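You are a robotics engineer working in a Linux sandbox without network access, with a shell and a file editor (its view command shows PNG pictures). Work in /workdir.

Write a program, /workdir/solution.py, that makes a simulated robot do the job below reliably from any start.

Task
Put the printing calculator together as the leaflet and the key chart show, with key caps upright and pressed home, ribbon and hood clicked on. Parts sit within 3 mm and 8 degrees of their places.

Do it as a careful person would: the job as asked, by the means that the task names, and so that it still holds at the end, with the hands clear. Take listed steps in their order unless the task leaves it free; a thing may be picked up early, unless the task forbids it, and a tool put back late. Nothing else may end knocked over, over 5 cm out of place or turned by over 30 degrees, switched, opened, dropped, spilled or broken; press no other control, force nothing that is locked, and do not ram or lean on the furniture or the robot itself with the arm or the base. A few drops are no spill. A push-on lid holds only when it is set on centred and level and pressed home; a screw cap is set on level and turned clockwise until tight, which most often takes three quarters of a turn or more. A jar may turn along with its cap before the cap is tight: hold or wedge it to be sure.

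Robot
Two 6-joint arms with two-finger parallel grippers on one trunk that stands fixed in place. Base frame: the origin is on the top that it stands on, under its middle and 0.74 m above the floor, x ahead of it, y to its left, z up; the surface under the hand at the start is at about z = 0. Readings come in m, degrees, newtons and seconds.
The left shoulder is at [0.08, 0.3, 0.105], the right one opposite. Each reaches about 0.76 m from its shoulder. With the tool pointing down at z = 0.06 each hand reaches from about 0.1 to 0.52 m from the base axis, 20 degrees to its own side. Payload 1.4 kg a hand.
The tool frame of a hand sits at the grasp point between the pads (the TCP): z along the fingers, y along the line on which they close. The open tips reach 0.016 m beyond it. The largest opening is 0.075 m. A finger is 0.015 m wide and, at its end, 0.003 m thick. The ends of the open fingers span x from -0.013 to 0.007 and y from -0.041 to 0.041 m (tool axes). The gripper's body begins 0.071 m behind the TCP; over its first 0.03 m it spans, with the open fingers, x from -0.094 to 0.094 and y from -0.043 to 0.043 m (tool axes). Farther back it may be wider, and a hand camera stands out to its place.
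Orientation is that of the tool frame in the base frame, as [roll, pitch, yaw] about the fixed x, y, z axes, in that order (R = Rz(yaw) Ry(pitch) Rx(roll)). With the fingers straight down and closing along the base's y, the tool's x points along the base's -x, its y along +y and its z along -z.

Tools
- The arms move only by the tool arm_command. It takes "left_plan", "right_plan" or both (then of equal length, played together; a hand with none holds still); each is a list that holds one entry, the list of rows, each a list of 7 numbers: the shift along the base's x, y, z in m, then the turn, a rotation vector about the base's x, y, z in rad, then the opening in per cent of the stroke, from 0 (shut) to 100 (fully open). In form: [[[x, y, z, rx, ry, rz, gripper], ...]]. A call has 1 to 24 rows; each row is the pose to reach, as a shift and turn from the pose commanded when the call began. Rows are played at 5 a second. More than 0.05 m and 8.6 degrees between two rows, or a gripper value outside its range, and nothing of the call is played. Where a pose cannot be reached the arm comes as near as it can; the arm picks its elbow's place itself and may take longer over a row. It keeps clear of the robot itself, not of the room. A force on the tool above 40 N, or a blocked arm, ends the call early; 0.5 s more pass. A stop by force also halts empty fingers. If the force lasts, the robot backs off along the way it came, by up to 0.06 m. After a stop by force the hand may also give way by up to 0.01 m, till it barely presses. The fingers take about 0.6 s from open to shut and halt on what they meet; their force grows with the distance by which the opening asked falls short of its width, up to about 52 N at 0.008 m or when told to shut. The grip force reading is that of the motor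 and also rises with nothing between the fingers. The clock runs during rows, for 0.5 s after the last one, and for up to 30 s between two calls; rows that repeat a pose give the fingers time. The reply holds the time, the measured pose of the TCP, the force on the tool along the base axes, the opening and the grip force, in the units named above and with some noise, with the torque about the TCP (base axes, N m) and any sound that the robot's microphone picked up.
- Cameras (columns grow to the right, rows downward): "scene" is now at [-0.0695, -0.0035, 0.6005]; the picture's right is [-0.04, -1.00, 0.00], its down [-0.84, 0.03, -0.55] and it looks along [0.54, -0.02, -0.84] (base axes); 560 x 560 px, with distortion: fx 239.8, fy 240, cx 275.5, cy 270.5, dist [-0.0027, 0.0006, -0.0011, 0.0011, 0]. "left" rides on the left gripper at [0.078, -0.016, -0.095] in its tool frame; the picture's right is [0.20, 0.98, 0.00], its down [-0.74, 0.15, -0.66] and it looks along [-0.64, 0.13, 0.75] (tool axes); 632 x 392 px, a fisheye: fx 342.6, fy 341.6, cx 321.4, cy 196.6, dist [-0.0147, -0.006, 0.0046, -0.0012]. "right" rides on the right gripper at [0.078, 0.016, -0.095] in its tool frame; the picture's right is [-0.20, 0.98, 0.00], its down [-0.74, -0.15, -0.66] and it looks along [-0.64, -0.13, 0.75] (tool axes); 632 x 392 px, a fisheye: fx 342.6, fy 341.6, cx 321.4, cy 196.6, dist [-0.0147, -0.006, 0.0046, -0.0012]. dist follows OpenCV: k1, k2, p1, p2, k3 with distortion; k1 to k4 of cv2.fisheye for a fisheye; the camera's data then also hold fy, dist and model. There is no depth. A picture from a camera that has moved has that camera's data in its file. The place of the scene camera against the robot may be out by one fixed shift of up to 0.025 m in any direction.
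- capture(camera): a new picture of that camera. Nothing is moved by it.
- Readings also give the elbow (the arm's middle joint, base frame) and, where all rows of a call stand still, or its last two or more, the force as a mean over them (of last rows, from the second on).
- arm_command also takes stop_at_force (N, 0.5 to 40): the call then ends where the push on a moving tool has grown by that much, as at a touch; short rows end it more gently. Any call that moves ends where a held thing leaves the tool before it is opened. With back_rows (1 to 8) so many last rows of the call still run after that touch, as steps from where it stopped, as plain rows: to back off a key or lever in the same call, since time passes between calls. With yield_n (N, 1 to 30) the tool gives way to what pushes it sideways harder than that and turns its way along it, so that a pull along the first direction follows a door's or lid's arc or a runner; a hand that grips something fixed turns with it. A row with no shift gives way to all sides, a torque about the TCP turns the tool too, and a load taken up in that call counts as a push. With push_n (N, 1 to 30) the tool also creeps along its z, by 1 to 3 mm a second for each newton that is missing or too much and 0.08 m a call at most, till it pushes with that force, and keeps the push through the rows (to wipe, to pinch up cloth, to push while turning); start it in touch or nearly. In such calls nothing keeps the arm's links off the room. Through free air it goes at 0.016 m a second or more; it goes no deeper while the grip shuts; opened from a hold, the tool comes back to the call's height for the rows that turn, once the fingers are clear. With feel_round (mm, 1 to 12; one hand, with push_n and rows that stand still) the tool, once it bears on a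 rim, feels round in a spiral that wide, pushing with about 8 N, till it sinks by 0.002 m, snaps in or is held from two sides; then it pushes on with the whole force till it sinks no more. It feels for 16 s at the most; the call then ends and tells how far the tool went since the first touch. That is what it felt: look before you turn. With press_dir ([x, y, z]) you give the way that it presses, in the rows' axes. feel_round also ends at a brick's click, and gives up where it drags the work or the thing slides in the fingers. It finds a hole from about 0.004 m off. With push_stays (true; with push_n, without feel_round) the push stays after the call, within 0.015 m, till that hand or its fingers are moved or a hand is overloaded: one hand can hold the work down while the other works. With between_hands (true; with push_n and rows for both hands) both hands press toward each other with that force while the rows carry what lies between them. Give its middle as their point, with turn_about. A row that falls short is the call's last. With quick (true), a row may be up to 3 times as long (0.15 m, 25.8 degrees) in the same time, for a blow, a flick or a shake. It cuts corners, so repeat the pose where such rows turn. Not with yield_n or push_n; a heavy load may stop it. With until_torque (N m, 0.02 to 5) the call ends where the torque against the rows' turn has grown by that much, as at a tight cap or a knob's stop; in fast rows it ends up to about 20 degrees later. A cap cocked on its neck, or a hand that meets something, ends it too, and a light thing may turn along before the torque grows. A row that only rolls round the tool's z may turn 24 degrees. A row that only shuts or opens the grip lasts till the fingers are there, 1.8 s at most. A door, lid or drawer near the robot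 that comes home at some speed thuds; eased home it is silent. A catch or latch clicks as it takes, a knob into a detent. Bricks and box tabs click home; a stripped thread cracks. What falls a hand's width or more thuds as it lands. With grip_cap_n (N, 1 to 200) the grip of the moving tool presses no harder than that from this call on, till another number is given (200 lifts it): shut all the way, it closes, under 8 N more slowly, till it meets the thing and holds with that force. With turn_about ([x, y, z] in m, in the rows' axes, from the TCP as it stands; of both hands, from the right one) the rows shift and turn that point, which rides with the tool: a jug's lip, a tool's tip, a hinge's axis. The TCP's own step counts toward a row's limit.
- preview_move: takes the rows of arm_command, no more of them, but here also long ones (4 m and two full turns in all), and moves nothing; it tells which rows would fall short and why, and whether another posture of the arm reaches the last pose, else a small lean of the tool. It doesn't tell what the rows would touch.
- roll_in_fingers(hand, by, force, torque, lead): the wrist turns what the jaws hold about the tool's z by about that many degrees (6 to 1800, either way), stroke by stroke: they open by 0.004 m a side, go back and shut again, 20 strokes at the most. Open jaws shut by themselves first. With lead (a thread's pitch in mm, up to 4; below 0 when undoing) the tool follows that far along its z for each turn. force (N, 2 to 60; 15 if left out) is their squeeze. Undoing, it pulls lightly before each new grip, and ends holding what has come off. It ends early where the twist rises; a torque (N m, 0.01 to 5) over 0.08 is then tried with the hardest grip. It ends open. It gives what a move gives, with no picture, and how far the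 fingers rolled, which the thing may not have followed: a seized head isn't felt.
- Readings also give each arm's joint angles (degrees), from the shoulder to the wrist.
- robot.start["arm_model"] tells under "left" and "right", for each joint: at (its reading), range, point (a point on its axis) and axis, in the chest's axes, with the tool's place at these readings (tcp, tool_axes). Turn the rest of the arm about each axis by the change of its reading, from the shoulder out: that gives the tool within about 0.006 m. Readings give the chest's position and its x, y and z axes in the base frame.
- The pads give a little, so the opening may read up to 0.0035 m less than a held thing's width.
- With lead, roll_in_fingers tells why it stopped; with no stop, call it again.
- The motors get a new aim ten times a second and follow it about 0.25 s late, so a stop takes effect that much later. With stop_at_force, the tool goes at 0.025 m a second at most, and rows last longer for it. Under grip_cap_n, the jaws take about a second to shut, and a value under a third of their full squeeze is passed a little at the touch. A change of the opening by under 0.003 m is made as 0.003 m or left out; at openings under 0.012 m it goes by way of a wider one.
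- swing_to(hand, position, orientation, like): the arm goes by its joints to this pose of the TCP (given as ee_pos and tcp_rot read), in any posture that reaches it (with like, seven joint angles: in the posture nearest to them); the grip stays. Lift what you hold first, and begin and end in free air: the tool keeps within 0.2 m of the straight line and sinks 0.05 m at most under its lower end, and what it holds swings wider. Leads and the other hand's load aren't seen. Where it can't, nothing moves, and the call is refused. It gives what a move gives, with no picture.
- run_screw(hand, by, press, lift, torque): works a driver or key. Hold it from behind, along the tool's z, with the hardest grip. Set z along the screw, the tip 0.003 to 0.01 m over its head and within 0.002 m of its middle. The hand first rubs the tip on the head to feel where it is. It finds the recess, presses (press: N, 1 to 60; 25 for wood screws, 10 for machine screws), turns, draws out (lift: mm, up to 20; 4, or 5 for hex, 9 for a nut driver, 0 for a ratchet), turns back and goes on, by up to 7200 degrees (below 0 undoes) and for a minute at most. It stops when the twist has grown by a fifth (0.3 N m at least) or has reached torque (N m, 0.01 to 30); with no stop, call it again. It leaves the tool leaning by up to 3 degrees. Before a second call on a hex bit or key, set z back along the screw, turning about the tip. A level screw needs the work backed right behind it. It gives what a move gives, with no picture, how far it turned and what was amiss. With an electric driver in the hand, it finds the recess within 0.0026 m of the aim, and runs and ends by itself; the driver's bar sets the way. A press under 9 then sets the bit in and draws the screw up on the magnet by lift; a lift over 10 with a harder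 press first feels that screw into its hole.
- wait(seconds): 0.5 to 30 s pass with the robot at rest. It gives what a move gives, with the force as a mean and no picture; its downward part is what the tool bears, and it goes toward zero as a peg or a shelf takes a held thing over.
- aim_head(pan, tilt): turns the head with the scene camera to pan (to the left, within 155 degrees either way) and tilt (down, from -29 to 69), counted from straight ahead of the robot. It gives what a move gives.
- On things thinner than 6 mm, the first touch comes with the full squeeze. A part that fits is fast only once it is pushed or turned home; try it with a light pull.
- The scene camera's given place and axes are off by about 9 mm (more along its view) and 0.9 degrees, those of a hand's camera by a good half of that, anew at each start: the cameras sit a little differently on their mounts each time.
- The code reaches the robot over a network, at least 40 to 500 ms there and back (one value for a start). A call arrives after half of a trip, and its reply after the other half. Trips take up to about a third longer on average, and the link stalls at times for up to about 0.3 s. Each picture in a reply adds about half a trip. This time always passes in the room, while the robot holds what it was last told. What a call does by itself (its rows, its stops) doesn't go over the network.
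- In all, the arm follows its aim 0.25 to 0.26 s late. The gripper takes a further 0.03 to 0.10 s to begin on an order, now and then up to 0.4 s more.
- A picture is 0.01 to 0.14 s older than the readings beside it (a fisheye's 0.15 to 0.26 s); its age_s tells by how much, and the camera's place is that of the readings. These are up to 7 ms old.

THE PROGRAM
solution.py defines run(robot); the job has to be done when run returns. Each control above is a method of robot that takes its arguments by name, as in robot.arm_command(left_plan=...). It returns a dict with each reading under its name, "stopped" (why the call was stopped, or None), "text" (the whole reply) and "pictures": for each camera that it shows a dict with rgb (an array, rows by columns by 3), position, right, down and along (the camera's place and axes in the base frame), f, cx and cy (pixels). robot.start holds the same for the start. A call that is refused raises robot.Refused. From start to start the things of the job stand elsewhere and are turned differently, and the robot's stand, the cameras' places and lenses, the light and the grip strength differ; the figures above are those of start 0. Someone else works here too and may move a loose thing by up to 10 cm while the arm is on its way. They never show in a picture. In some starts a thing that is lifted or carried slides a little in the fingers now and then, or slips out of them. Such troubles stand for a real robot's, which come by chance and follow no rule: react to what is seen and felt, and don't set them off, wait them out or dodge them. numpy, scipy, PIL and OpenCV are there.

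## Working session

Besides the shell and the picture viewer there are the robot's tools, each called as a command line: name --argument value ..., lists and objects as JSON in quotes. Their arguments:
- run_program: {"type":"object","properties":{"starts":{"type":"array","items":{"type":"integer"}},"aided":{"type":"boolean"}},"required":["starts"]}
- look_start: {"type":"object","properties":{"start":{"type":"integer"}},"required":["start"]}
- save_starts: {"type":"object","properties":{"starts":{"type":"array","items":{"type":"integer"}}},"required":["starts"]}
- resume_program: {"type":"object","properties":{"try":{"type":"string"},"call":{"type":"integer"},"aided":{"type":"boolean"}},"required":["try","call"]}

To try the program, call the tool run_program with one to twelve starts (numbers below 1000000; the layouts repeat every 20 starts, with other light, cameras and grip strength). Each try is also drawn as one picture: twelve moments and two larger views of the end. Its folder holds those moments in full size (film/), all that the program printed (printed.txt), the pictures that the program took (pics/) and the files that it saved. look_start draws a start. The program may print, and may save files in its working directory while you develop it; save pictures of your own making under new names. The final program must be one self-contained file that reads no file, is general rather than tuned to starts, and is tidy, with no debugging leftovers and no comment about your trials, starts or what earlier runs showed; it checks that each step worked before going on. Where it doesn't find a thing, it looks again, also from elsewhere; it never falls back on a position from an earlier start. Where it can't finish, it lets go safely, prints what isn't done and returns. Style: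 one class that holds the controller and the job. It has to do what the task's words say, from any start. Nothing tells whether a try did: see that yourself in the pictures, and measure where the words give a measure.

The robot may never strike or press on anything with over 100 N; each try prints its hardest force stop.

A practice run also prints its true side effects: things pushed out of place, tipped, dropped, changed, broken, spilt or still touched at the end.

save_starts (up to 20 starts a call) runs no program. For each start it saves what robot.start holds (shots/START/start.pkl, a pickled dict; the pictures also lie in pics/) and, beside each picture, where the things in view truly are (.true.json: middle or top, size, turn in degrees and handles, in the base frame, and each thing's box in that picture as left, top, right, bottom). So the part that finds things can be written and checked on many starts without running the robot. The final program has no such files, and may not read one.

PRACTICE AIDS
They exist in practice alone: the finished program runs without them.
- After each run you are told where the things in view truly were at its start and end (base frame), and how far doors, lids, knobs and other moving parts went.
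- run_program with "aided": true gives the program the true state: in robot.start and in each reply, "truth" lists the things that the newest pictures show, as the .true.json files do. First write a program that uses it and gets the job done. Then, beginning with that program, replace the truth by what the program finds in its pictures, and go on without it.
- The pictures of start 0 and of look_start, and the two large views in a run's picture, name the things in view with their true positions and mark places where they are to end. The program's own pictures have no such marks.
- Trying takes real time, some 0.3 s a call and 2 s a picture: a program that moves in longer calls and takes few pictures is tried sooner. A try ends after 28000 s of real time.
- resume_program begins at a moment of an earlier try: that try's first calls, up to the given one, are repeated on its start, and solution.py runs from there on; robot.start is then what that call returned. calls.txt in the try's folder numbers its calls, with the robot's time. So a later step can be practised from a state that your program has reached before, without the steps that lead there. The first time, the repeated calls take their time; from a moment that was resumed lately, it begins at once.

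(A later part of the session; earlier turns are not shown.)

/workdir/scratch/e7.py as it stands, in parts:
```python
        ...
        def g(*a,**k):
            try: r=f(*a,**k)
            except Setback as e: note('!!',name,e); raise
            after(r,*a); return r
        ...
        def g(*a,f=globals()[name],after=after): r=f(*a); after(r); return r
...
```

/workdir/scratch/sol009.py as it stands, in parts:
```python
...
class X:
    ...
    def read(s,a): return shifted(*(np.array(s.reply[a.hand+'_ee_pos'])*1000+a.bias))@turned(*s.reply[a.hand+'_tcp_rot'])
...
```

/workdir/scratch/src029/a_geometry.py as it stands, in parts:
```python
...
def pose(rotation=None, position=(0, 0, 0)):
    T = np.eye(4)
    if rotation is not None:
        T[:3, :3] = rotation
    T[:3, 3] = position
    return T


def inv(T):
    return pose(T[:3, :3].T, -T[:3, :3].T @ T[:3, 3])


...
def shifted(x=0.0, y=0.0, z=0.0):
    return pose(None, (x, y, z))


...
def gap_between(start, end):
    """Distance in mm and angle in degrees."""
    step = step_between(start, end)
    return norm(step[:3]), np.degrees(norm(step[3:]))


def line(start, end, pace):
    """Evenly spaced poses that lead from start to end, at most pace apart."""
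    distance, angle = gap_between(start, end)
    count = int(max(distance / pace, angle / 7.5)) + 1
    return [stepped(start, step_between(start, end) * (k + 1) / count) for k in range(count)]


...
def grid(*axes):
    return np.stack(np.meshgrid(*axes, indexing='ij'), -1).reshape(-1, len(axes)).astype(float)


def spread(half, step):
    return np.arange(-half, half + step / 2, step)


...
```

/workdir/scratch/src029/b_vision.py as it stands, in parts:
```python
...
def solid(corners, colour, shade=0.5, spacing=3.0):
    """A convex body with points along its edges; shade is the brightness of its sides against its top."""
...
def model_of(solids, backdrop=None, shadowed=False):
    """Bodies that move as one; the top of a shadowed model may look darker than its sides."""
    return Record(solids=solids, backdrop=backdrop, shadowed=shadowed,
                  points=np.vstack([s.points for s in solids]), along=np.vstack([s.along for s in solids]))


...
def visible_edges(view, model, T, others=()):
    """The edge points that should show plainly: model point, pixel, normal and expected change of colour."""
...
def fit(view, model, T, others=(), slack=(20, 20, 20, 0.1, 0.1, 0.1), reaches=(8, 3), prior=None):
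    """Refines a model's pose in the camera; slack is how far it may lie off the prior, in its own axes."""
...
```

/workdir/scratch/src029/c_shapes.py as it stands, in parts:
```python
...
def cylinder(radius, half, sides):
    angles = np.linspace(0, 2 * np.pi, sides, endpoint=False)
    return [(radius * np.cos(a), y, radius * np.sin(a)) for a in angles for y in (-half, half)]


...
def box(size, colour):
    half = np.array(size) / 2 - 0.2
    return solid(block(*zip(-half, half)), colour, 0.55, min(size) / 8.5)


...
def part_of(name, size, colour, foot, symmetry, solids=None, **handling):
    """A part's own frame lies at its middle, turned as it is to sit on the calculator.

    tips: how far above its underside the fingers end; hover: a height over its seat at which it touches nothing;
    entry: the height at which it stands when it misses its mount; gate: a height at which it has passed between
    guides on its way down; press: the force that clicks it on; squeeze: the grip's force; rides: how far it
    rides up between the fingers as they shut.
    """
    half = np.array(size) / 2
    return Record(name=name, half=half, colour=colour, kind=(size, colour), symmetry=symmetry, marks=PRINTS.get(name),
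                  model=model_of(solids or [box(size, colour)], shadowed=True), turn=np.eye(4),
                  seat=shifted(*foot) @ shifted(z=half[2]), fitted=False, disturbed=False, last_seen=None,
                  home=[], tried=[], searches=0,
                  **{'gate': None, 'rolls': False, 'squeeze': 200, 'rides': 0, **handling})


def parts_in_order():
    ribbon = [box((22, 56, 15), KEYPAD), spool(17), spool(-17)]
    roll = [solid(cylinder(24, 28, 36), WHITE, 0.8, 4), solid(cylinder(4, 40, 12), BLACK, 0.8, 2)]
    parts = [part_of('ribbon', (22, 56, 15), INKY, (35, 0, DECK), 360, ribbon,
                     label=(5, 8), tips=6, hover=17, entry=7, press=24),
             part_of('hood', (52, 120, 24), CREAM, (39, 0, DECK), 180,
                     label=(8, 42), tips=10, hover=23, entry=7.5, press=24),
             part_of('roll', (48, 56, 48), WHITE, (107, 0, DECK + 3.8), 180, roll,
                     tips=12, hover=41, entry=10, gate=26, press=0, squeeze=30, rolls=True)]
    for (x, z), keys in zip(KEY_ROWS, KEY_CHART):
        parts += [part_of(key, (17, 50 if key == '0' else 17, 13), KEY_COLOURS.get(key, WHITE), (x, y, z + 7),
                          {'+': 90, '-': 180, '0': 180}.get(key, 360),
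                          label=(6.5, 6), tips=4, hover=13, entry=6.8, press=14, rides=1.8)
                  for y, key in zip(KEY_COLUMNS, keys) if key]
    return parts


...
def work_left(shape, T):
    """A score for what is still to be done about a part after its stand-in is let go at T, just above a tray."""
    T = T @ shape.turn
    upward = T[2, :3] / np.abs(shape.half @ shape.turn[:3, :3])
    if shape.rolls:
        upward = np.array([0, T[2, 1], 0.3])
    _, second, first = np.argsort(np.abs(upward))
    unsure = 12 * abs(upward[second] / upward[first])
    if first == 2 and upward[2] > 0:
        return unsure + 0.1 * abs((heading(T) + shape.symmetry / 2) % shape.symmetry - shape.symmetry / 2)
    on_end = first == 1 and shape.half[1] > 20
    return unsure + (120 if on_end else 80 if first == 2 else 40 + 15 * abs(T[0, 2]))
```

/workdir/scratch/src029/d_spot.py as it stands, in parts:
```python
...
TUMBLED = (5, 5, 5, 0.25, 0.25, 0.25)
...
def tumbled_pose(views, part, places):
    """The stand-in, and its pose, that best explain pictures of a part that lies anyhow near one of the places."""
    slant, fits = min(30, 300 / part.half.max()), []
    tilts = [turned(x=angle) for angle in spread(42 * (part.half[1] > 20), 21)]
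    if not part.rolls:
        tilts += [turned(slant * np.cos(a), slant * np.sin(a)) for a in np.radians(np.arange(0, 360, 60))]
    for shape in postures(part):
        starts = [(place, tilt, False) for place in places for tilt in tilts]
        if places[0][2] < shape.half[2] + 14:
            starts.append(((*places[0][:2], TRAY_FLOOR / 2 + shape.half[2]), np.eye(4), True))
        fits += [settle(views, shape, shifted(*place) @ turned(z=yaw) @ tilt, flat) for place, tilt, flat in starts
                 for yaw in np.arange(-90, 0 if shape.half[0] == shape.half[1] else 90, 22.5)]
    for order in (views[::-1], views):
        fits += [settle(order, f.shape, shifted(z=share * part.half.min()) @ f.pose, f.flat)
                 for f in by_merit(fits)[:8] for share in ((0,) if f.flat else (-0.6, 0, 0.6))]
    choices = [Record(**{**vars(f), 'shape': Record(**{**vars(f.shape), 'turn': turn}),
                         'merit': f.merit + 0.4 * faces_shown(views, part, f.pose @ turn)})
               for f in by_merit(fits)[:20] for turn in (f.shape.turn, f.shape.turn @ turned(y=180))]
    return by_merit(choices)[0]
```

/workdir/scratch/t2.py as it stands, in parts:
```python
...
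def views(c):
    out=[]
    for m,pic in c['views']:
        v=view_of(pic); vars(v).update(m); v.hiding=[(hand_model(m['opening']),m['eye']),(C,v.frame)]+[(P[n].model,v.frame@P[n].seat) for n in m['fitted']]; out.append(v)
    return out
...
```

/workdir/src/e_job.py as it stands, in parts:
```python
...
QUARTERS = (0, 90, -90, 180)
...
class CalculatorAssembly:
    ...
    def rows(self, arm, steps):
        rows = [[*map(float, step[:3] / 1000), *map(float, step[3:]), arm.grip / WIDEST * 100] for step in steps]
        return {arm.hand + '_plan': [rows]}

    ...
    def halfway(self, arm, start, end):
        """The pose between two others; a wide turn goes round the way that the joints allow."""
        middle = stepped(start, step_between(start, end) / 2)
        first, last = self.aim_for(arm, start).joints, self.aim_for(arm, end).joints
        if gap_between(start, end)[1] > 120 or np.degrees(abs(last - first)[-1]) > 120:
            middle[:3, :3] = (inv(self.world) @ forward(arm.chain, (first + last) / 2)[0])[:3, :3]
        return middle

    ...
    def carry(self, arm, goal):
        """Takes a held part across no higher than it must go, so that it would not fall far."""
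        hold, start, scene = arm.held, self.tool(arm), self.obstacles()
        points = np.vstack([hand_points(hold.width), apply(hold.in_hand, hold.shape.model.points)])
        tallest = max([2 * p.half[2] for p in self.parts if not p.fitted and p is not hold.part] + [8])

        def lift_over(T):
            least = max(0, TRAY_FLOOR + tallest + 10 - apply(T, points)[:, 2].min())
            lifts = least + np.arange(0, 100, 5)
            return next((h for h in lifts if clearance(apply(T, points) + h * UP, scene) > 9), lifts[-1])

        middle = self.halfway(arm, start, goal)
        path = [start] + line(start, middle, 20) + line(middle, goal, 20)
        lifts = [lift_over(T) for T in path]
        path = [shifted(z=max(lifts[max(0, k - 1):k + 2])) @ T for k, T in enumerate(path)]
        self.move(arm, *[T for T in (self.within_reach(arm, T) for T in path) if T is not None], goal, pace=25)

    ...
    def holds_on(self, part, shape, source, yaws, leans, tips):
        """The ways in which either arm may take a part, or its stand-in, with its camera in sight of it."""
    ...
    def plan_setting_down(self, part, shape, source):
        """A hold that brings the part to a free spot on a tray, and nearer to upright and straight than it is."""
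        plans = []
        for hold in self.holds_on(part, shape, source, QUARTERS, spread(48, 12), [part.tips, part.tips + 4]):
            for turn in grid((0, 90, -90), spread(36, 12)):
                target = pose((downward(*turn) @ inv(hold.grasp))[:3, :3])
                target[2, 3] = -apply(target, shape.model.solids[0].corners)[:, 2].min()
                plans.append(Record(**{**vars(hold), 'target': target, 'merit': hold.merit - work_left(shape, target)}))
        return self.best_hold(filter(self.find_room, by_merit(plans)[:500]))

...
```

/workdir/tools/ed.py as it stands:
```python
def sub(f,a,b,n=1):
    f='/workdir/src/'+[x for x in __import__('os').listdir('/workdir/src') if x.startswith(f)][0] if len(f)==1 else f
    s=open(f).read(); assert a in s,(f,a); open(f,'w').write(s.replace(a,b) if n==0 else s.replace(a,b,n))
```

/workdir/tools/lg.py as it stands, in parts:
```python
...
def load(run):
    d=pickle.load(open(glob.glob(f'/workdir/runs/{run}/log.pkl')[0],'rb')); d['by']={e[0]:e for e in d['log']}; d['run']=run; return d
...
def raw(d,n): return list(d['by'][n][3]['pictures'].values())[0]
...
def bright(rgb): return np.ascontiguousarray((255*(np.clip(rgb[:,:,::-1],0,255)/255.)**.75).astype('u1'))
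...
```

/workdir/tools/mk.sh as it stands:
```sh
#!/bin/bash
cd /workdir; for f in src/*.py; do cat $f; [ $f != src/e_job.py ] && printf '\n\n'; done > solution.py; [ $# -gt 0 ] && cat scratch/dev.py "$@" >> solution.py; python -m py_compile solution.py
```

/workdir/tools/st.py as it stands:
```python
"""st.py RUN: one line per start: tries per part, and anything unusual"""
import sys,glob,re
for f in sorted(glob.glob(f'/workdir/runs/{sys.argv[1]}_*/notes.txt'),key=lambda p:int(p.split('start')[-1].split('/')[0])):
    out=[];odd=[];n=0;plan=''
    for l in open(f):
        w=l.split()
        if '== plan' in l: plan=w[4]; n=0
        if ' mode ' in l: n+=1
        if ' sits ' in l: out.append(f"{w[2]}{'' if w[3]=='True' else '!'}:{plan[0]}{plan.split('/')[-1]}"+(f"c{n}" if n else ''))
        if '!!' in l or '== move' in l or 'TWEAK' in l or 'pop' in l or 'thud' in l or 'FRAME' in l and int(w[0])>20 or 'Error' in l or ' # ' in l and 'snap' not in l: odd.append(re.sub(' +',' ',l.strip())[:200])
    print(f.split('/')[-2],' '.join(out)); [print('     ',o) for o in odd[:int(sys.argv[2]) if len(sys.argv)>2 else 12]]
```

run_program --starts '[210,212,213,215,216,217]'

```text
start 210: the program ran to its end; ended at 769 s after 349 calls; force stops 0; side effects: none; picture: runs/029_start210/film.png
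truly, at the start (base frame, m): paper roll middle [0.34, -0.235, 0.028], turned -90.0 degrees; zero key cap middle [0.236, 0.219, 0.011], turned -99.0 degrees; one key cap middle [0.354, 0.216, 0.011], turned -92.0 degrees; two key cap middle [0.255, -0.22, 0.011], turned 6.0 degrees; three key cap middle [0.412, 0.155, 0.011], turned -95.0 degrees; four key cap middle [0.294, 0.217, 0.011], turned -178.0 degrees; five key cap middle [0.415, 0.275, 0.011], turned -98.0 degrees; six key cap middle [0.255, -0.34, 0.011], turned -90.0 degrees; seven key cap middle [0.352, 0.156, 0.011], turned 6.0 degrees; eight key cap middle [0.255, -0.28, 0.011], turned -93.0 degrees; nine key cap middle [0.355, 0.276, 0.011], turned -177.0 degrees; total key cap middle [0.292, 0.157, 0.011], turned -97.0 degrees; plus key cap middle [0.414, 0.215, 0.011], turned -90.0 degrees; minus key cap middle [0.295, 0.277, 0.011], turned 7.0 degrees; ribbon cassette middle [0.34, -0.335, 0.012], turned -90.0 degrees; printer hood middle [0.423, -0.28, 0.016], turned -90.0 degrees
truly, at the end (base frame, m): paper roll middle [0.487, -0.117, 0.078], turned 180.0 degrees; zero key cap middle [0.236, 0.219, 0.011], turned -99.0 degrees; one key cap middle [0.354, 0.216, 0.011], turned -92.0 degrees; two key cap middle [0.255, -0.22, 0.011], turned 6.0 degrees; three key cap middle [0.412, 0.155, 0.011], turned -95.0 degrees; four key cap middle [0.294, 0.217, 0.011], turned -178.0 degrees; five key cap middle [0.415, 0.275, 0.011], turned -98.0 degrees; six key cap middle [0.255, -0.34, 0.011], turned -90.0 degrees; seven key cap middle [0.352, 0.156, 0.011], turned 6.0 degrees; eight key cap middle [0.255, -0.28, 0.011], turned -93.0 degrees; nine key cap middle [0.355, 0.276, 0.011], turned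 -177.0 degrees; total key cap middle [0.292, 0.157, 0.011], turned -97.0 degrees; plus key cap middle [0.414, 0.215, 0.011], turned -90.0 degrees; minus key cap middle [0.295, 0.277, 0.011], turned 7.0 degrees; printer hood middle [0.389, -0.05, 0.062], turned -90.0 degrees; hood tray middle [0.34, -0.28, 0.006], turned -90.0 degrees
setback: roll has slipped out of the fingers
setback: roll is not to be found within reach
setback: roll is not to be found within reach
setback: roll could not be fitted
not done, still to be fitted: roll 7 8 9 - 4 5 6 + 1 2 3 T 0
calls 349 pictures 99 cpu 333 clock 768.8

start 212: the program ran to its end; ended at 769 s after 405 calls; force stops 0; side effects: none; picture: runs/029_start212/film.png
truly, at the start (base frame, m): paper roll middle [0.34, -0.185, 0.028], turned -90.0 degrees; zero key cap middle [0.234, 0.243, 0.011], turned -101.0 degrees; one key cap middle [0.352, 0.237, 0.011], turned -94.0 degrees; two key cap middle [0.255, -0.17, 0.011], turned 6.0 degrees; three key cap middle [0.409, 0.174, 0.011], turned -97.0 degrees; four key cap middle [0.292, 0.24, 0.011], turned -180.0 degrees; five key cap middle [0.414, 0.294, 0.011], turned -100.0 degrees; six key cap middle [0.255, -0.29, 0.011], turned -90.0 degrees; seven key cap middle [0.349, 0.177, 0.011], turned 4.0 degrees; eight key cap middle [0.255, -0.23, 0.011], turned -93.0 degrees; nine key cap middle [0.354, 0.297, 0.011], turned -179.0 degrees; total key cap middle [0.289, 0.18, 0.011], turned -99.0 degrees; plus key cap middle [0.412, 0.234, 0.011], turned -92.0 degrees; minus key cap middle [0.294, 0.3, 0.011], turned 5.0 degrees; ribbon cassette middle [0.34, -0.285, 0.012], turned -90.0 degrees; printer hood middle [0.423, -0.23, 0.016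], turned -90.0 degrees
truly, at the end (base frame, m): paper roll middle [0.457, 0.001, 0.078], turned -90.0 degrees; zero key cap middle [0.245, 0.021, 0.04], turned -89.0 degrees; one key cap middle [0.276, 0.052, 0.046], turned -91.0 degrees; two key cap middle [0.276, 0.021, 0.046], turned -90.0 degrees; three key cap middle [0.276, -0.01, 0.046], turned -90.0 degrees; four key cap middle [0.307, 0.052, 0.052], turned -90.0 degrees; five key cap middle [0.307, 0.021, 0.052], turned -90.0 degrees; six key cap middle [0.307, -0.01, 0.052], turned -90.0 degrees; seven key cap middle [0.338, 0.052, 0.058], turned -91.0 degrees; eight key cap middle [0.338, 0.021, 0.058], turned -90.0 degrees; nine key cap middle [0.338, -0.01, 0.058], turned -90.0 degrees; total key cap middle [0.276, -0.05, 0.046], turned -90.0 degrees; plus key cap middle [0.307, -0.05, 0.052], turned -90.0 degrees; minus key cap middle [0.338, -0.05, 0.058], turned -89.0 degrees; printer hood middle [0.389, 0.0, 0.062], turned -91.0 degrees; hood tray middle [0.34, -0.23, 0.006], turned -90.0 degrees
the calculator is put together
calls 405 pictures 120 cpu 139 clock 769.2

start 213: the program ran to its end; ended at 974 s after 445 calls; force stops 0; side effects: none; picture: runs/029_start213/film.png
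truly, at the start (base frame, m): paper roll middle [0.34, -0.085, 0.028], turned -90.0 degrees; zero key cap middle [0.236, 0.338, 0.011], turned -96.0 degrees; one key cap middle [0.354, 0.342, 0.011], turned -89.0 degrees; two key cap middle [0.255, -0.07, 0.011], turned 6.0 degrees; three key cap middle [0.416, 0.285, 0.011], turned -92.0 degrees; four key cap middle [0.294, 0.34, 0.011], turned -175.0 degrees; five key cap middle [0.411, 0.405, 0.011], turned -95.0 degrees; six key cap middle [0.255, -0.19, 0.011], turned -90.0 degrees; seven key cap middle [0.356, 0.283, 0.011], turned 9.0 degrees; eight key cap middle [0.255, -0.13, 0.011], turned -93.0 degrees; nine key cap middle [0.351, 0.402, 0.011], turned -174.0 degrees; total key cap middle [0.296, 0.28, 0.011], turned -94.0 degrees; plus key cap middle [0.414, 0.345, 0.011], turned -87.0 degrees; minus key cap middle [0.291, 0.4, 0.011], turned 10.0 degrees; ribbon cassette middle [0.34, -0.185, 0.012], turned -90.0 degrees; printer hood middle [0.423, -0.13, 0.016], turned -90.0 degrees
truly, at the end (base frame, m): paper roll middle [0.457, 0.099, 0.078], turned -90.0 degrees; zero key cap middle [0.245, 0.121, 0.04], turned -89.0 degrees; one key cap middle [0.276, 0.152, 0.046], turned -90.0 degrees; two key cap middle [0.276, 0.121, 0.046], turned -90.0 degrees; three key cap middle [0.276, 0.09, 0.046], turned -89.0 degrees; four key cap middle [0.307, 0.152, 0.052], turned -89.0 degrees; five key cap middle [0.307, 0.121, 0.052], turned -89.0 degrees; six key cap middle [0.307, 0.09, 0.052], turned -91.0 degrees; seven key cap middle [0.338, 0.152, 0.058], turned -90.0 degrees; eight key cap middle [0.338, 0.121, 0.058], turned -90.0 degrees; nine key cap middle [0.338, 0.09, 0.058], turned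 -89.0 degrees; total key cap middle [0.276, 0.05, 0.046], turned -90.0 degrees; plus key cap middle [0.307, 0.05, 0.052], turned -89.0 degrees; minus key cap middle [0.338, 0.05, 0.058], turned -90.0 degrees; printer hood middle [0.389, 0.1, 0.062], turned -90.0 degrees; key tray middle [0.334, 0.342, 0.006], turned -88.0 degrees
the calculator is put together
calls 445 pictures 127 cpu 184 clock 973.9

start 215: the program ran to its end; ended at 806 s after 417 calls; force stops 0; side effects: none; picture: runs/029_start215/film.png
truly, at the start (base frame, m): paper roll middle [0.34, -0.085, 0.028], turned -90.0 degrees; zero key cap middle [0.231, 0.328, 0.011], turned -99.0 degrees; one key cap middle [0.349, 0.325, 0.011], turned -92.0 degrees; two key cap middle [0.255, -0.07, 0.011], turned 6.0 degrees; three key cap middle [0.408, 0.263, 0.011], turned -95.0 degrees; four key cap middle [0.289, 0.326, 0.011], turned -178.0 degrees; five key cap middle [0.411, 0.383, 0.011], turned -98.0 degrees; six key cap middle [0.255, -0.19, 0.011], turned -90.0 degrees; seven key cap middle [0.348, 0.265, 0.011], turned 6.0 degrees; eight key cap middle [0.255, -0.13, 0.011], turned -93.0 degrees; nine key cap middle [0.351, 0.385, 0.011], turned -177.0 degrees; total key cap middle [0.288, 0.266, 0.011], turned -97.0 degrees; plus key cap middle [0.409, 0.323, 0.011], turned -90.0 degrees; minus key cap middle [0.291, 0.386, 0.011], turned 7.0 degrees; ribbon cassette middle [0.34, -0.185, 0.012], turned -90.0 degrees; printer hood middle [0.423, -0.13, 0.016], turned -90.0 degrees
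truly, at the end (base frame, m): paper roll middle [0.457, 0.101, 0.078], turned -91.0 degrees; zero key cap middle [0.245, 0.121, 0.04], turned -90.0 degrees; one key cap middle [0.276, 0.152, 0.046], turned -91.0 degrees; two key cap middle [0.276, 0.121, 0.046], turned -90.0 degrees; three key cap middle [0.276, 0.09, 0.046], turned -90.0 degrees; four key cap middle [0.307, 0.152, 0.052], turned -90.0 degrees; five key cap middle [0.307, 0.121, 0.052], turned -90.0 degrees; six key cap middle [0.307, 0.09, 0.052], turned -90.0 degrees; seven key cap middle [0.338, 0.152, 0.058], turned -90.0 degrees; eight key cap middle [0.338, 0.121, 0.058], turned -90.0 degrees; nine key cap middle [0.338, 0.09, 0.058], turned -90.0 degrees; total key cap middle [0.276, 0.05, 0.046], turned -90.0 degrees; plus key cap middle [0.307, 0.05, 0.052], turned -90.0 degrees; minus key cap middle [0.338, 0.05, 0.058], turned -90.0 degrees; printer hood middle [0.389, 0.1, 0.062], turned -90.0 degrees; key tray middle [0.329, 0.325, 0.006], turned -91.0 degrees
the calculator is put together
calls 417 pictures 124 cpu 136 clock 806.1

start 216: the program ran to its end; ended at 770 s after 404 calls; force stops 0; side effects: none; picture: runs/029_start216/film.png
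truly, at the start (base frame, m): paper roll middle [0.34, -0.185, 0.028], turned -90.0 degrees; zero key cap middle [0.229, 0.262, 0.011], turned -103.0 degrees; one key cap middle [0.347, 0.253, 0.011], turned -96.0 degrees; two key cap middle [0.255, -0.17, 0.011], turned 6.0 degrees; three key cap middle [0.401, 0.188, 0.011], turned -99.0 degrees; four key cap middle [0.287, 0.258, 0.011], turned 178.0 degrees; five key cap middle [0.411, 0.307, 0.011], turned -102.0 degrees; six key cap middle [0.255, -0.29, 0.011], turned -90.0 degrees; seven key cap middle [0.342, 0.193, 0.011], turned 2.0 degrees; eight key cap middle [0.255, -0.23, 0.011], turned -93.0 degrees; nine key cap middle [0.352, 0.312, 0.011], turned 179.0 degrees; total key cap middle [0.282, 0.198, 0.011], turned -101.0 degrees; plus key cap middle [0.406, 0.248, 0.011], turned -94.0 degrees; minus key cap middle [0.292, 0.317, 0.011], turned 3.0 degrees; ribbon cassette middle [0.34, -0.285, 0.012], turned -90.0 degrees; printer hood middle [0.423, -0.23, 0.016], turned -90.0 degrees
truly, at the end (base frame, m): paper roll middle [0.458, 0.0, 0.078], turned -90.0 degrees; zero key cap middle [0.245, 0.021, 0.04], turned -90.0 degrees; one key cap middle [0.276, 0.052, 0.046], turned -90.0 degrees; two key cap middle [0.276, 0.021, 0.046], turned -89.0 degrees; three key cap middle [0.276, -0.01, 0.046], turned -90.0 degrees; four key cap middle [0.307, 0.052, 0.052], turned -90.0 degrees; five key cap middle [0.307, 0.021, 0.052], turned -90.0 degrees; six key cap middle [0.307, -0.01, 0.052], turned -90.0 degrees; seven key cap middle [0.338, 0.052, 0.058], turned -90.0 degrees; eight key cap middle [0.338, 0.021, 0.058], turned -89.0 degrees; nine key cap middle [0.338, -0.01, 0.058], turned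 -90.0 degrees; total key cap middle [0.276, -0.05, 0.046], turned -90.0 degrees; plus key cap middle [0.307, -0.05, 0.052], turned -90.0 degrees; minus key cap middle [0.338, -0.05, 0.058], turned -90.0 degrees; printer hood middle [0.389, 0.0, 0.062], turned -90.0 degrees; key tray middle [0.327, 0.254, 0.006], turned -95.0 degrees
the calculator is put together
calls 404 pictures 116 cpu 137 clock 769.9

start 217: the program ran to its end; ended at 902 s after 402 calls; force stops 0; side effects: none; picture: runs/029_start217/film.png
truly, at the start (base frame, m): paper roll middle [0.34, -0.185, 0.028], turned -90.0 degrees; zero key cap middle [0.242, 0.23, 0.011], turned -98.0 degrees; one key cap middle [0.36, 0.23, 0.011], turned -91.0 degrees; two key cap middle [0.255, -0.17, 0.011], turned 6.0 degrees; three key cap middle [0.42, 0.17, 0.011], turned -94.0 degrees; four key cap middle [0.3, 0.23, 0.011], turned -177.0 degrees; five key cap middle [0.42, 0.29, 0.011], turned -97.0 degrees; six key cap middle [0.255, -0.29, 0.011], turned -90.0 degrees; seven key cap middle [0.36, 0.17, 0.011], turned 7.0 degrees; eight key cap middle [0.255, -0.23, 0.011], turned -93.0 degrees; nine key cap middle [0.36, 0.29, 0.011], turned -176.0 degrees; total key cap middle [0.3, 0.17, 0.011], turned -96.0 degrees; plus key cap middle [0.42, 0.23, 0.011], turned -89.0 degrees; minus key cap middle [0.3, 0.29, 0.011], turned 8.0 degrees; ribbon cassette middle [0.34, -0.285, 0.012], turned -90.0 degrees; printer hood middle [0.423, -0.23, 0.016], turned -90.0 degrees
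truly, at the end (base frame, m): paper roll middle [0.457, 0.001, 0.078], turned -90.0 degrees; zero key cap middle [0.245, 0.021, 0.04], turned -90.0 degrees; one key cap middle [0.276, 0.052, 0.046], turned -90.0 degrees; two key cap middle [0.276, 0.021, 0.046], turned -89.0 degrees; three key cap middle [0.276, -0.01, 0.046], turned -90.0 degrees; four key cap middle [0.307, 0.052, 0.052], turned -90.0 degrees; five key cap middle [0.307, 0.021, 0.052], turned -90.0 degrees; six key cap middle [0.307, -0.01, 0.052], turned -90.0 degrees; seven key cap middle [0.338, 0.052, 0.058], turned -90.0 degrees; eight key cap middle [0.338, 0.021, 0.058], turned -89.0 degrees; nine key cap middle [0.338, -0.01, 0.058], turned -90.0 degrees; total key cap middle [0.276, -0.05, 0.046], turned -90.0 degrees; plus key cap middle [0.307, -0.05, 0.052], turned -90.0 degrees; minus key cap middle [0.338, -0.05, 0.058], turned -90.0 degrees; printer hood middle [0.389, 0.0, 0.062], turned -89.0 degrees; key tray middle [0.34, 0.23, 0.006], turned -90.0 degrees
the calculator is put together
calls 402 pictures 118 cpu 138 clock 901.7
```

```bash
cd /workdir; python tools/st.py 029 6 | cut -c1-220; awk '/plan roll/{f=1} f' runs/029_start210/notes.txt | grep -v 'scan' | sed 's/  */ /g' | cut -c1-200 | head -24; python - <<'E'
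import sys; sys.path.insert(0,'/workdir/tools')
from lg import *
d=load('029_start210')
n0=[m['n'] for m in d['views'] if m['by']=='straddle'][2]
for n,name,k,r in d['log']:
    if n0-2<=n<=n0+9 and 'right_opening' in r: print(n,name,len(k.get('right_plan',[[]])[0]),r['right_ee_pos'],r['right_tcp_rot'],r['right_opening'],r['right_grasp_force'],r['right_ft_force'],r['clock'],r['stopped'],[l for l in r['text'].split('\n') if 'sound' in l or 'heard' in l or 'thud' in l])
E
```

```text
029_start210 ribbon:r10c1 hood:r20c1
      90 # arm_command stopped in row 13 (right hand): the held thing left the tool; the commanded pose is now the measured one ['stopped in row 13 (right hand): the held thing left the tool; the commanded 
      90 !! set_on roll has slipped out of the fingers
      204 !! approach roll is not to be found within reach
      207 FRAME [ 1.75 0.08 -4.42] [-0.01 -0.09 -0.1 ]
      348 !! approach roll is not to be found within reach
029_start212 ribbon:r20c1 hood:r20c1 roll:r30c1 7:l10c1 8:r20c2 9:l20c1 -:l20c1 4:l10c1 5:l10c2 6:r10c1 +:l20c1 1:l10c1 2:r10c1 3:l10c1 T:l10c2 0:l10c2
029_start213 ribbon:r30c1 hood:r30c1 roll:l5c1 7:l0c1 8:r30c1 9:l10c1 -:l10c1 4:l10c2 5:l10c2 6:r20c1 +:l10c1 1:l10c1 2:r20c1 3:l10c1 T:l10c1 0:l5c1
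029_start215 ribbon:r30c4 hood:r30c1 roll:l5c1 7:l0c1 8:l20c1 9:l10c1 -:l10c1 4:l10c1 5:l10c1 6:r20c2 +:l10c1 1:l10c1 2:r30c1 3:l10c1 T:l10c1 0:l5c2
029_start216 ribbon:r20c1 hood:r20c1 roll:r20c1 7:l10c2 8:r20c1 9:l20c1 -:l20c1 4:l10c2 5:l10c1 6:r10c1 +:l20c1 1:l10c1 2:r10c1 3:l10c1 T:l10c1 0:l5c1
029_start217 ribbon:r10c1 hood:r10c1 roll:r10c1 7:l0c1 8:r10c1 9:l10c1 -:l20c1 4:l10c1 5:l10c3 6:r10c1 +:l10c1 1:l10c1 2:r10c1 3:l10c1 T:l10c1 0:l10c1
81 == plan roll r90/10 spare 24 merit 38 [ -10.44 -188.58 27.92] [0. 0. 0.16]
89 picked q 0.84 0.84 [-0.2 -1.18 -0.31] 47.8
90 # arm_command stopped in row 13 (right hand): the held thing left the tool; the commanded pose is now the measured one ['stopped in row 13 (right hand): the held thing left the tool; the commanded 
90 !! set_on roll has slipped out of the fingers
92 suspects [([132.0, -88.0, 74.0], [124.0, -86.0, 82.0], 2), ([82.0, -22.0, 114.0], [82.0, -22.0, 122.0], 2), ([-9.0, -187.0, 26.0], [-9.0, -187.0, 34.0], 2)]
98 tumbled 0.27 0.41 0 [129.04 -72.4 78.19] [-40.63 3.35 -96.65]
106 tumbled 0.34 0.48 0 [ 82.06 -8.89 123.56] [ 59.76 9.41 -74.07]
112 tumbled 0.18 0.44 1 [ 1.03 -153.22 24.85] [ 0.22 -0.02 -89.98]
204 !! approach roll is not to be found within reach
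207 FRAME [ 1.75 0.08 -4.42] [-0.01 -0.09 -0.1 ]
236 suspects [([82.0, -22.0, 114.0], [82.0, -22.0, 122.0], 2), ([156.0, -82.0, 92.0], [150.0, -80.0, 98.0], 2), ([-11.0, -187.0, 26.0], [-11.0, -187.0, 34.0], 2)]
244 tumbled 0.28 0.42 0 [ 98.54 -24.8 119.22] [17.58 3.04 29.46]
250 tumbled 0.27 0.41 0 [ 157.37 -108.96 107.92] [-14.26 -3.4 -14.63]
256 tumbled 0.17 0.43 1 [ 1.19 -154.43 25.49] [ -0.12 -0.02 -90.15]
348 !! approach roll is not to be found within reach
61 arm_command 2 [0.42, -0.2837, 0.0252] [176.0, 18.8, -92.7] 0.075 0.0 [0.7, -0.7, 0.2] 126.0 None []
63 arm_command 2 [0.4201, -0.2833, 0.026] [175.9, 18.8, -92.7] 0.075 0.1 [-0.6, 0.6, -0.1] 127.2 None []
65 arm_command 4 [0.4205, -0.2834, 0.027] [175.9, 18.8, -92.9] 0.0514 52.2 [-1.0, 0.3, -0.2] 129.1 None []
66 arm_command 3 [0.4198, -0.2835, 0.041] [175.2, 18.7, -93.1] 0.0514 51.3 [0.8, -0.1, -1.3] 130.3 None []
67 arm_command 18 [0.3917, -0.0622, 0.1099] [178.1, 18.0, -91.9] 0.0514 51.8 [-0.6, -0.8, -0.2] 134.6 None []
69 arm_command 24 [0.3903, -0.0569, 0.0953] [177.2, 17.3, -92.6] 0.0514 52.4 [1.1, 0.3, 0.6] 140.4 None []
71 arm_command 24 [0.39, -0.0578, 0.094] [177.9, 17.7, -92.3] 0.0514 51.9 [1.5, 0.1, 0.6] 146.2 None []
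```

View /workdir/runs/029_start210/film.png

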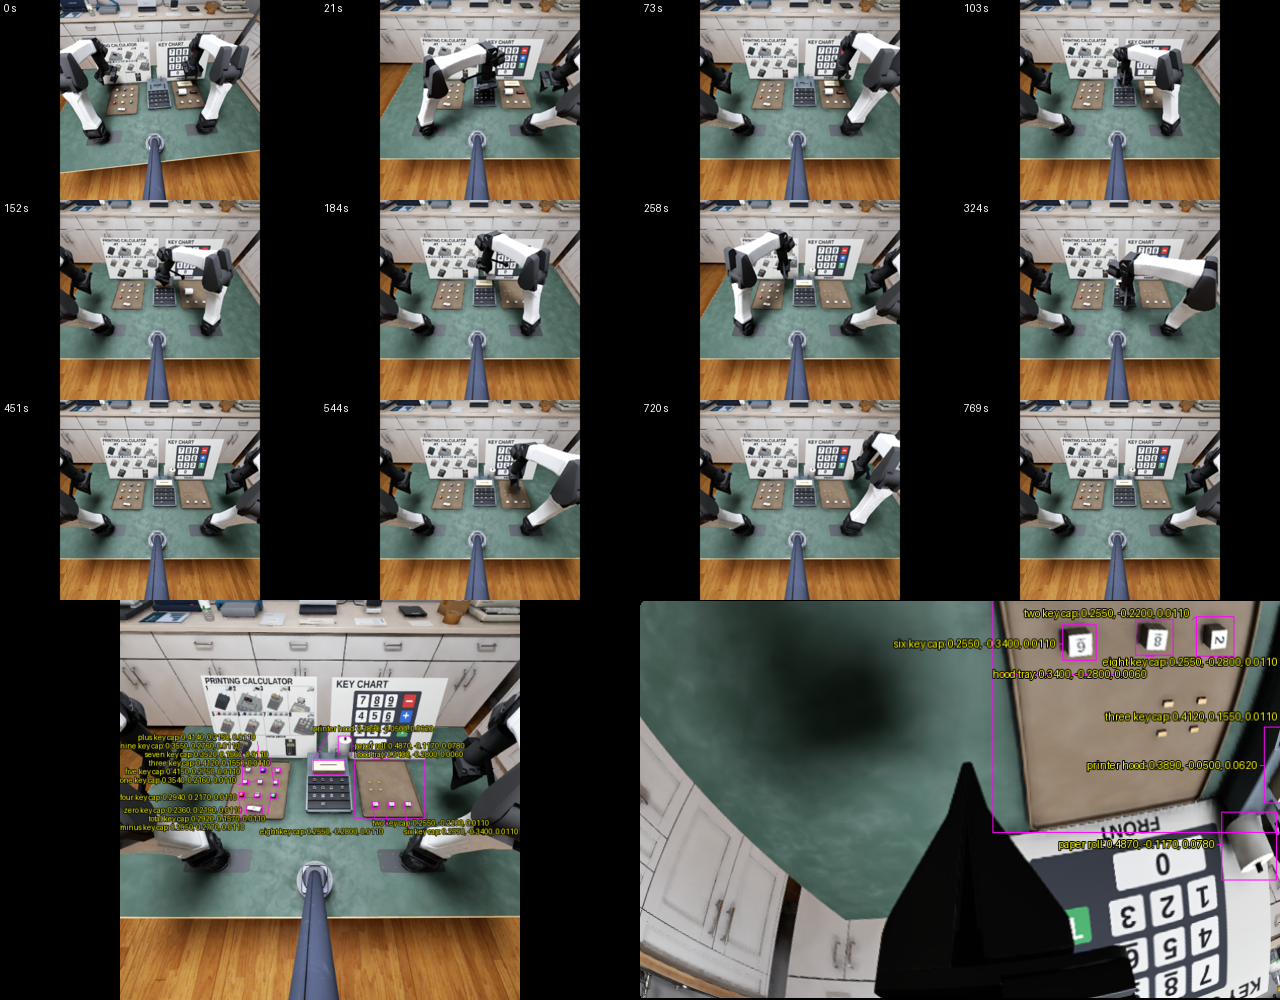

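```bash
cd /workdir && python - <<'E'
import sys; sys.path.insert(0,'/workdir/tools')
from lg import *
for run in ('029_start210','029_start217'):
  d=load(run)
  n0=[m['n'] for m in d['views'] if m['by']=='straddle' and m['name']=='roll'][0]
  for n,name,k,r in d['log']:
    if n0-2<=n<=n0+5 and 'right_opening' in r:
        print(n,name,len(k.get('right_plan',[[]])[0]),r['right_ee_pos'],r['right_tcp_rot'],r['right_opening'],r['right_grasp_force'],r['right_ft_force'],r['clock'],k.get('grip_cap_n'))
        if r['stopped']: print(np.round(np.array(k['right_plan'][0])[:,:3]*1000).tolist()); print(r['text'][:400])
E
grep -l 'slipped\|sliding' runs/0[012]*/notes.txt | while read f; do grep -q TWEAK $f || echo $f $(grep -m2 '!!' $f | cut -c1-70); done
```

```text
85 arm_command 2 [0.3372, -0.243, 0.0778] [-170.8, 8.4, -90.0] 0.0724 0.2 [-0.4, -0.6, -0.4] 173.4 None
86 arm_command 8 [0.3398, -0.2409, 0.027] [-170.6, 8.6, -90.0] 0.0724 0.1 [1.3, 0.2, 0.2] 175.6 None
88 arm_command 4 [0.3395, -0.2416, 0.0258] [-170.6, 8.6, -90.2] 0.0478 30.2 [-1.1, -1.2, 0.8] 178.2 30
89 arm_command 4 [0.3375, -0.242, 0.0485] [-171.5, 8.3, -90.4] 0.0478 29.9 [-0.5, -1.2, -1.4] 179.6 None
90 arm_command 16 [0.4333, -0.0801, 0.1359] [-171.4, 7.8, -90.5] 0.0022 0.0 [-2.8, -2.6, -2.1] 184.1 None
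[[0.0, -0.0, 1.0], [10.0, 15.0, 8.0], [20.0, 30.0, 13.0], [31.0, 46.0, 20.0], [41.0, 61.0, 27.0], [46.0, 69.0, 40.0], [51.0, 76.0, 54.0], [61.0, 92.0, 60.0], [71.0, 107.0, 67.0], [81.0, 123.0, 64.0], [91.0, 138.0, 71.0], [101.0, 154.0, 78.0], [111.0, 169.0, 80.0], [121.0, 185.0, 82.0], [121.0, 185.0, 82.0], [121.0, 185.0, 82.0]]
clock: 184.1
left_ee_pos: [0.2448, 0.4084, 0.1486]
left_tcp_rot: [-179.5, 10.5, -179.7]
left_ft_force: [-0.2, -0.7, 0.0]
left_torque: [0.01, 0.0, 0.01]
left_opening: 0.0
left_grasp_force: 40.1
left_joint angles: [-29.1, -12.2, 0.0, 109.1, 74.1, 84.6, -28.4]
left_elbow: [0.0291, 0.283, 0.363]
right_ee_pos: [0.4333, -0.0801, 0.1359]
right_tcp_rot: [-171.4, 7.8, -90.5]
right_ft_force: [-2.8, -2.6, -2
91 arm_command 16 [0.2509, -0.4219, 0.1512] [179.0, 7.2, 178.4] 0.0 39.5 [-1.7, 1.8, -1.5] 188.0 None
79 arm_command 2 [0.3365, -0.1843, 0.0841] [-166.6, 13.0, -90.1] 0.0722 0.1 [0.2, 0.3, 0.5] 187.2 None
80 arm_command 8 [0.338, -0.1837, 0.0362] [-165.9, 13.7, -89.7] 0.0722 0.0 [1.8, 0.7, 0.7] 189.7 None
82 arm_command 4 [0.3367, -0.184, 0.0353] [-166.1, 13.5, -89.7] 0.0476 28.1 [-0.1, 0.1, 0.1] 192.9 30
83 arm_command 4 [0.3329, -0.1862, 0.0581] [-167.0, 13.0, -89.9] 0.0476 27.2 [-0.4, -0.4, -1.4] 194.6 None
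84 arm_command 16 [0.4562, 0.0019, 0.1411] [-166.4, 14.3, -89.8] 0.0476 27.6 [-4.3, -4.0, -2.2] 198.8 None
86 arm_command 24 [0.4521, 0.0058, 0.1258] [-167.0, 12.8, -90.3] 0.0476 27.6 [0.2, 1.6, 0.5] 205.1 None
runs/022_start110/notes.txt 83 !! set_on roll has slipped out of the fingers 397 !! approach roll is not to be found within reach
runs/029_start210/notes.txt 90 !! set_on roll has slipped out of the fingers 204 !! approach roll is not to be found within reach
```

```bash
cd /workdir && python tools/sv.py 029_start210 87,95,98,103; python - <<'E'
import sys; sys.path.insert(0,'/workdir/tools')
from lg import *
d=load('029_start210'); print([(m['n'],m['by']) for m in d['views'] if 80<m['n']<115])
E
```

```text
[(83, 'look_near'), (87, 'straddle'), (95, 'look_near'), (98, 'look_near'), (102, 'look_near'), (106, 'look_near'), (109, 'look_near'), (112, 'look_near')]
```

View /workdir/scratch/o.png

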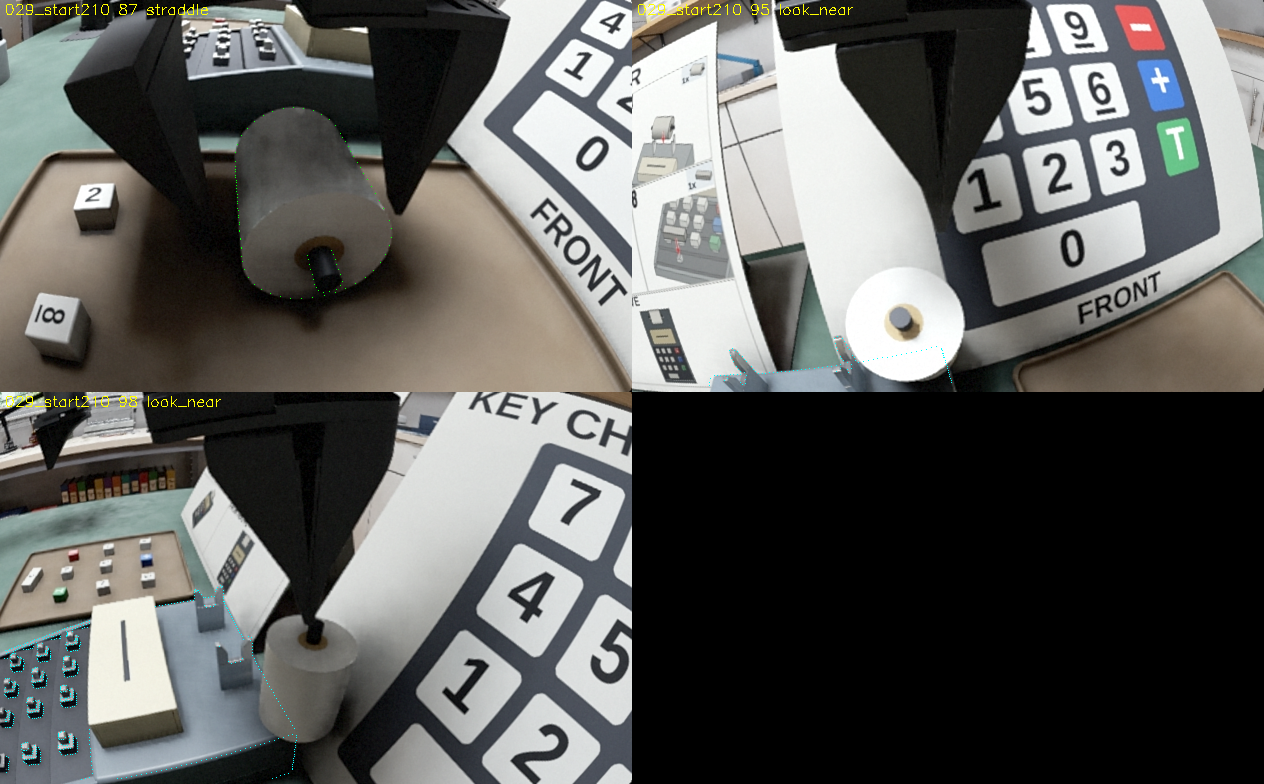

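```bash
cd /workdir && python - <<'E'
import sys; sys.path.insert(0,'tools')
from ed import sub
sub('e','''"""Takes a held part across no higher than it must go, so that it would not fall far."""''','''"""Takes a held part across along its lane, no higher than it must go, so that a fall would do little harm."""''')
sub('e',"""        middle = self.halfway(arm, start, goal)
        path = [start] + line(start, middle, 20) + line(middle, goal, 20)
""","""        corners = [shifted(x=min(0, hold.part.lane - (T @ hold.in_hand)[0, 3]), z=min(0, start[2, 3] - T[2, 3])) @ T
                   for T in (start, self.halfway(arm, start, goal), goal)]
        path = [start] + [T for a, b in zip([start] + corners, corners + [goal]) for T in line(a, b, 20)]
""")
sub('c',"label=(5, 8), tips=6, hover=17, entry=7, press=24),","label=(5, 8), tips=6, lane=-58, hover=17, entry=7, press=24),")
sub('c',"label=(8, 42), tips=10, hover=23, entry=7.5, press=24),","label=(8, 42), tips=10, lane=80, hover=23, entry=7.5, press=24),")
sub('c',"tips=12, hover=41,","tips=12, lane=-30, hover=41,")
sub('c',"label=(6.5, 6), tips=4, hover=13,","label=(6.5, 6), tips=4, lane=max(x - 30, -105), hover=13,")
s=open('src/c_shapes.py').read()
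a=s.index("    tips: how far above"); b=s.index('    """\n    half = np.array(size) / 2\n    return Record(name')
s=s[:a]+"""    tips: how far above its underside the fingers end; lane: the x up to which it may be carried across, in front
    of nooks that it could fall into; hover: a height over its seat at which it touches nothing; entry: the height
    at which it stands when it misses its mount; gate: a height at which it has passed between guides on its way
    down; press: the force that clicks it on; squeeze: the grip's force; rides: how far it rides up between the
    fingers as they shut.
"""+s[b:]
open('src/c_shapes.py','w').write(s)
sub('c',"""    upward = T[2, :3] / np.abs(shape.half @ shape.turn[:3, :3])
    if shape.rolls:
        upward = np.array([0, T[2, 1], 0.3])
""","""    if shape.rolls:
        return 60 * abs(T[2, 1]) + 10 * abs(T[0, 1])
    upward = T[2, :3] / np.abs(shape.half @ shape.turn[:3, :3])
""")
sub('d',"spread(42 * (part.half[1] > 20), 21)]","spread(63 if part.rolls else 42 * (part.half[1] > 20), 21)]")
sub('e',"""        plans = []
        for hold in self.holds_on(part, shape, source, QUARTERS, spread(48, 12), [part.tips, part.tips + 4]):
            for turn in grid((0, 90, -90), spread(36, 12)):
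""","""        plans, (grasp_lean, end_lean) = [], (96, 48) if part.rolls else (48, 36)
        for hold in self.holds_on(part, shape, source, QUARTERS, spread(grasp_lean, 12), [part.tips, part.tips + 4]):
            for turn in grid((0, 90, -90), spread(end_lean, 12)):
""")
E
awk 'length>120{print FILENAME": "FNR}' src/*.py; tools/mk.sh scratch/e7.py; cat > scratch/t3.py <<'E'
import sys,time; sys.path.insert(0,'/workdir/tools'); sys.path.insert(0,'/workdir/scratch')
from lg import *; from t2 import views,P
d=load('029_start210')
for ns,pl in (((95,98),[(132,-88,74),(124,-86,82)]),):
    c=dict(views=[(m,raw(d,m['n'])) for m in d['views'] if m['n'] in ns]); t=time.time()
    vs=views(c); f=tumbled_pose(vs,P['roll'],np.array(pl,float)); print(f.share,f.pose[:3,3],f.pose[:3,1],time.time()-t)
    ims=[]
    for v,(m,pic) in zip(vs,c['views']):
        im=bright(pic['rgb'])
        for q in visible_edges(v,P['roll'].model,v.frame@f.pose,v.hiding).pixels: cv2.circle(im,tuple(int(x) for x in q+.5),1,(0,200,0),-1)
        ims.append(im[::-1,::-1]); g=fit(v,P['roll'].model,v.frame@f.pose,v.hiding,TUMBLED,(3,)); print(g.share,g.count)
    cv2.imwrite('scratch/o.png',np.hstack(ims))
E
OMP_NUM_THREADS=1 python scratch/t3.py
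```

```text
0.28007722007722 [128.72 -72.58  78.15] [ 0.75 -0.05 -0.65] 6.840833902359009
0.5 18
0.1951219512195122 16
```

View /workdir/scratch/o.png

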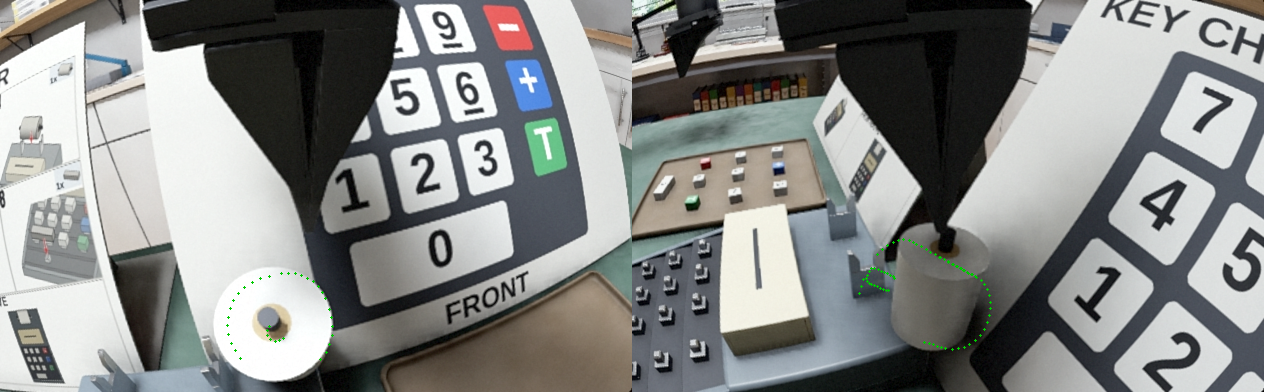

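```bash
cd /workdir && python - <<'E'
import sys; sys.path.insert(0,'tools')
from ed import sub
sub('d',"spread(63 if part.rolls else 42 * (part.half[1] > 20), 21)]","spread(84 if part.rolls else 42 * (part.half[1] > 20), 21)]")
E
tools/mk.sh scratch/e7.py; cat > scratch/t3.py <<'E'
import sys,time; sys.path.insert(0,'/workdir/tools'); sys.path.insert(0,'/workdir/scratch')
from lg import *; from t2 import views,P
d=load('029_start210'); rows=[]
R=P['roll']; base=list(R.model.solids)
c=dict(views=[(m,raw(d,m['n'])) for m in d['views'] if m['n'] in (95,98)]); vs=views(c)
print(['found' in m and (m['found'].share,m['found'].count) for m,_ in c['views']],[gap_between(inv(m['kin']),inv(m['frame'])) for m,_ in c['views']])
for core in (0,1):
  R.model=model_of(base+[solid(cylinder(8,28.3,16),(190,150,95),0.8,2.5)]*core,shadowed=True)
  for pl in ([(132,-88,74),(124,-86,82)],[(137,-67,78),(137,-67,80)]):
    t=time.time(); f=tumbled_pose(vs,R,np.array(pl,float)); print(core,f.share,f.pose[:3,3],f.pose[:3,1],time.time()-t)
    ims=[]
    for v,(m,pic) in zip(vs,c['views']):
        im=bright(pic['rgb'])
        for q in visible_edges(v,R.model,v.frame@f.pose,v.hiding).pixels: cv2.circle(im,tuple(int(x) for x in q+.5),1,(0,200,0),-1)
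        ims.append(im[::-1,::-1][190:,170:430]); g=fit(v,R.model,v.frame@f.pose,v.hiding,TUMBLED,(3,)); print('   ',g.share,g.count)
    rows.append(np.hstack(ims))
cv2.imwrite('scratch/o.png',np.vstack([np.hstack(rows[:2]),np.hstack(rows[2:])]))
E
OMP_NUM_THREADS=1 python scratch/t3.py
```

```text
[(np.float64(0.6440677966101694), np.int64(76)), (np.float64(0.7889518413597734), np.int64(557))] [(np.float64(0.0), np.float64(0.0)), (np.float64(1.054929515910295), np.float64(0.31583853143497487))]
0 0.3236363636363636 [128.83 -76.38  86.53] [-0.13 -0.21  0.97] 8.477030992507935
    0.18181818181818182 18
    0.4444444444444444 32
0 0.47531179138321994 [136.44 -68.17  79.76] [-0.08 -0.   -1.  ] 8.328991889953613
    0.14285714285714285 14
    0.9090909090909091 80
1 0.27384518477043673 [120.35 -69.15  93.5 ] [-0.82 -0.05  0.58] 8.954670906066895
    0.4318181818181818 19
    0.1566265060240964 13
1 0.47247023809523814 [136.44 -68.15  80.1 ] [-0.09 -0.01 -1.  ] 8.042009830474854
    0.12962962962962962 14
    0.8865979381443299 86
```

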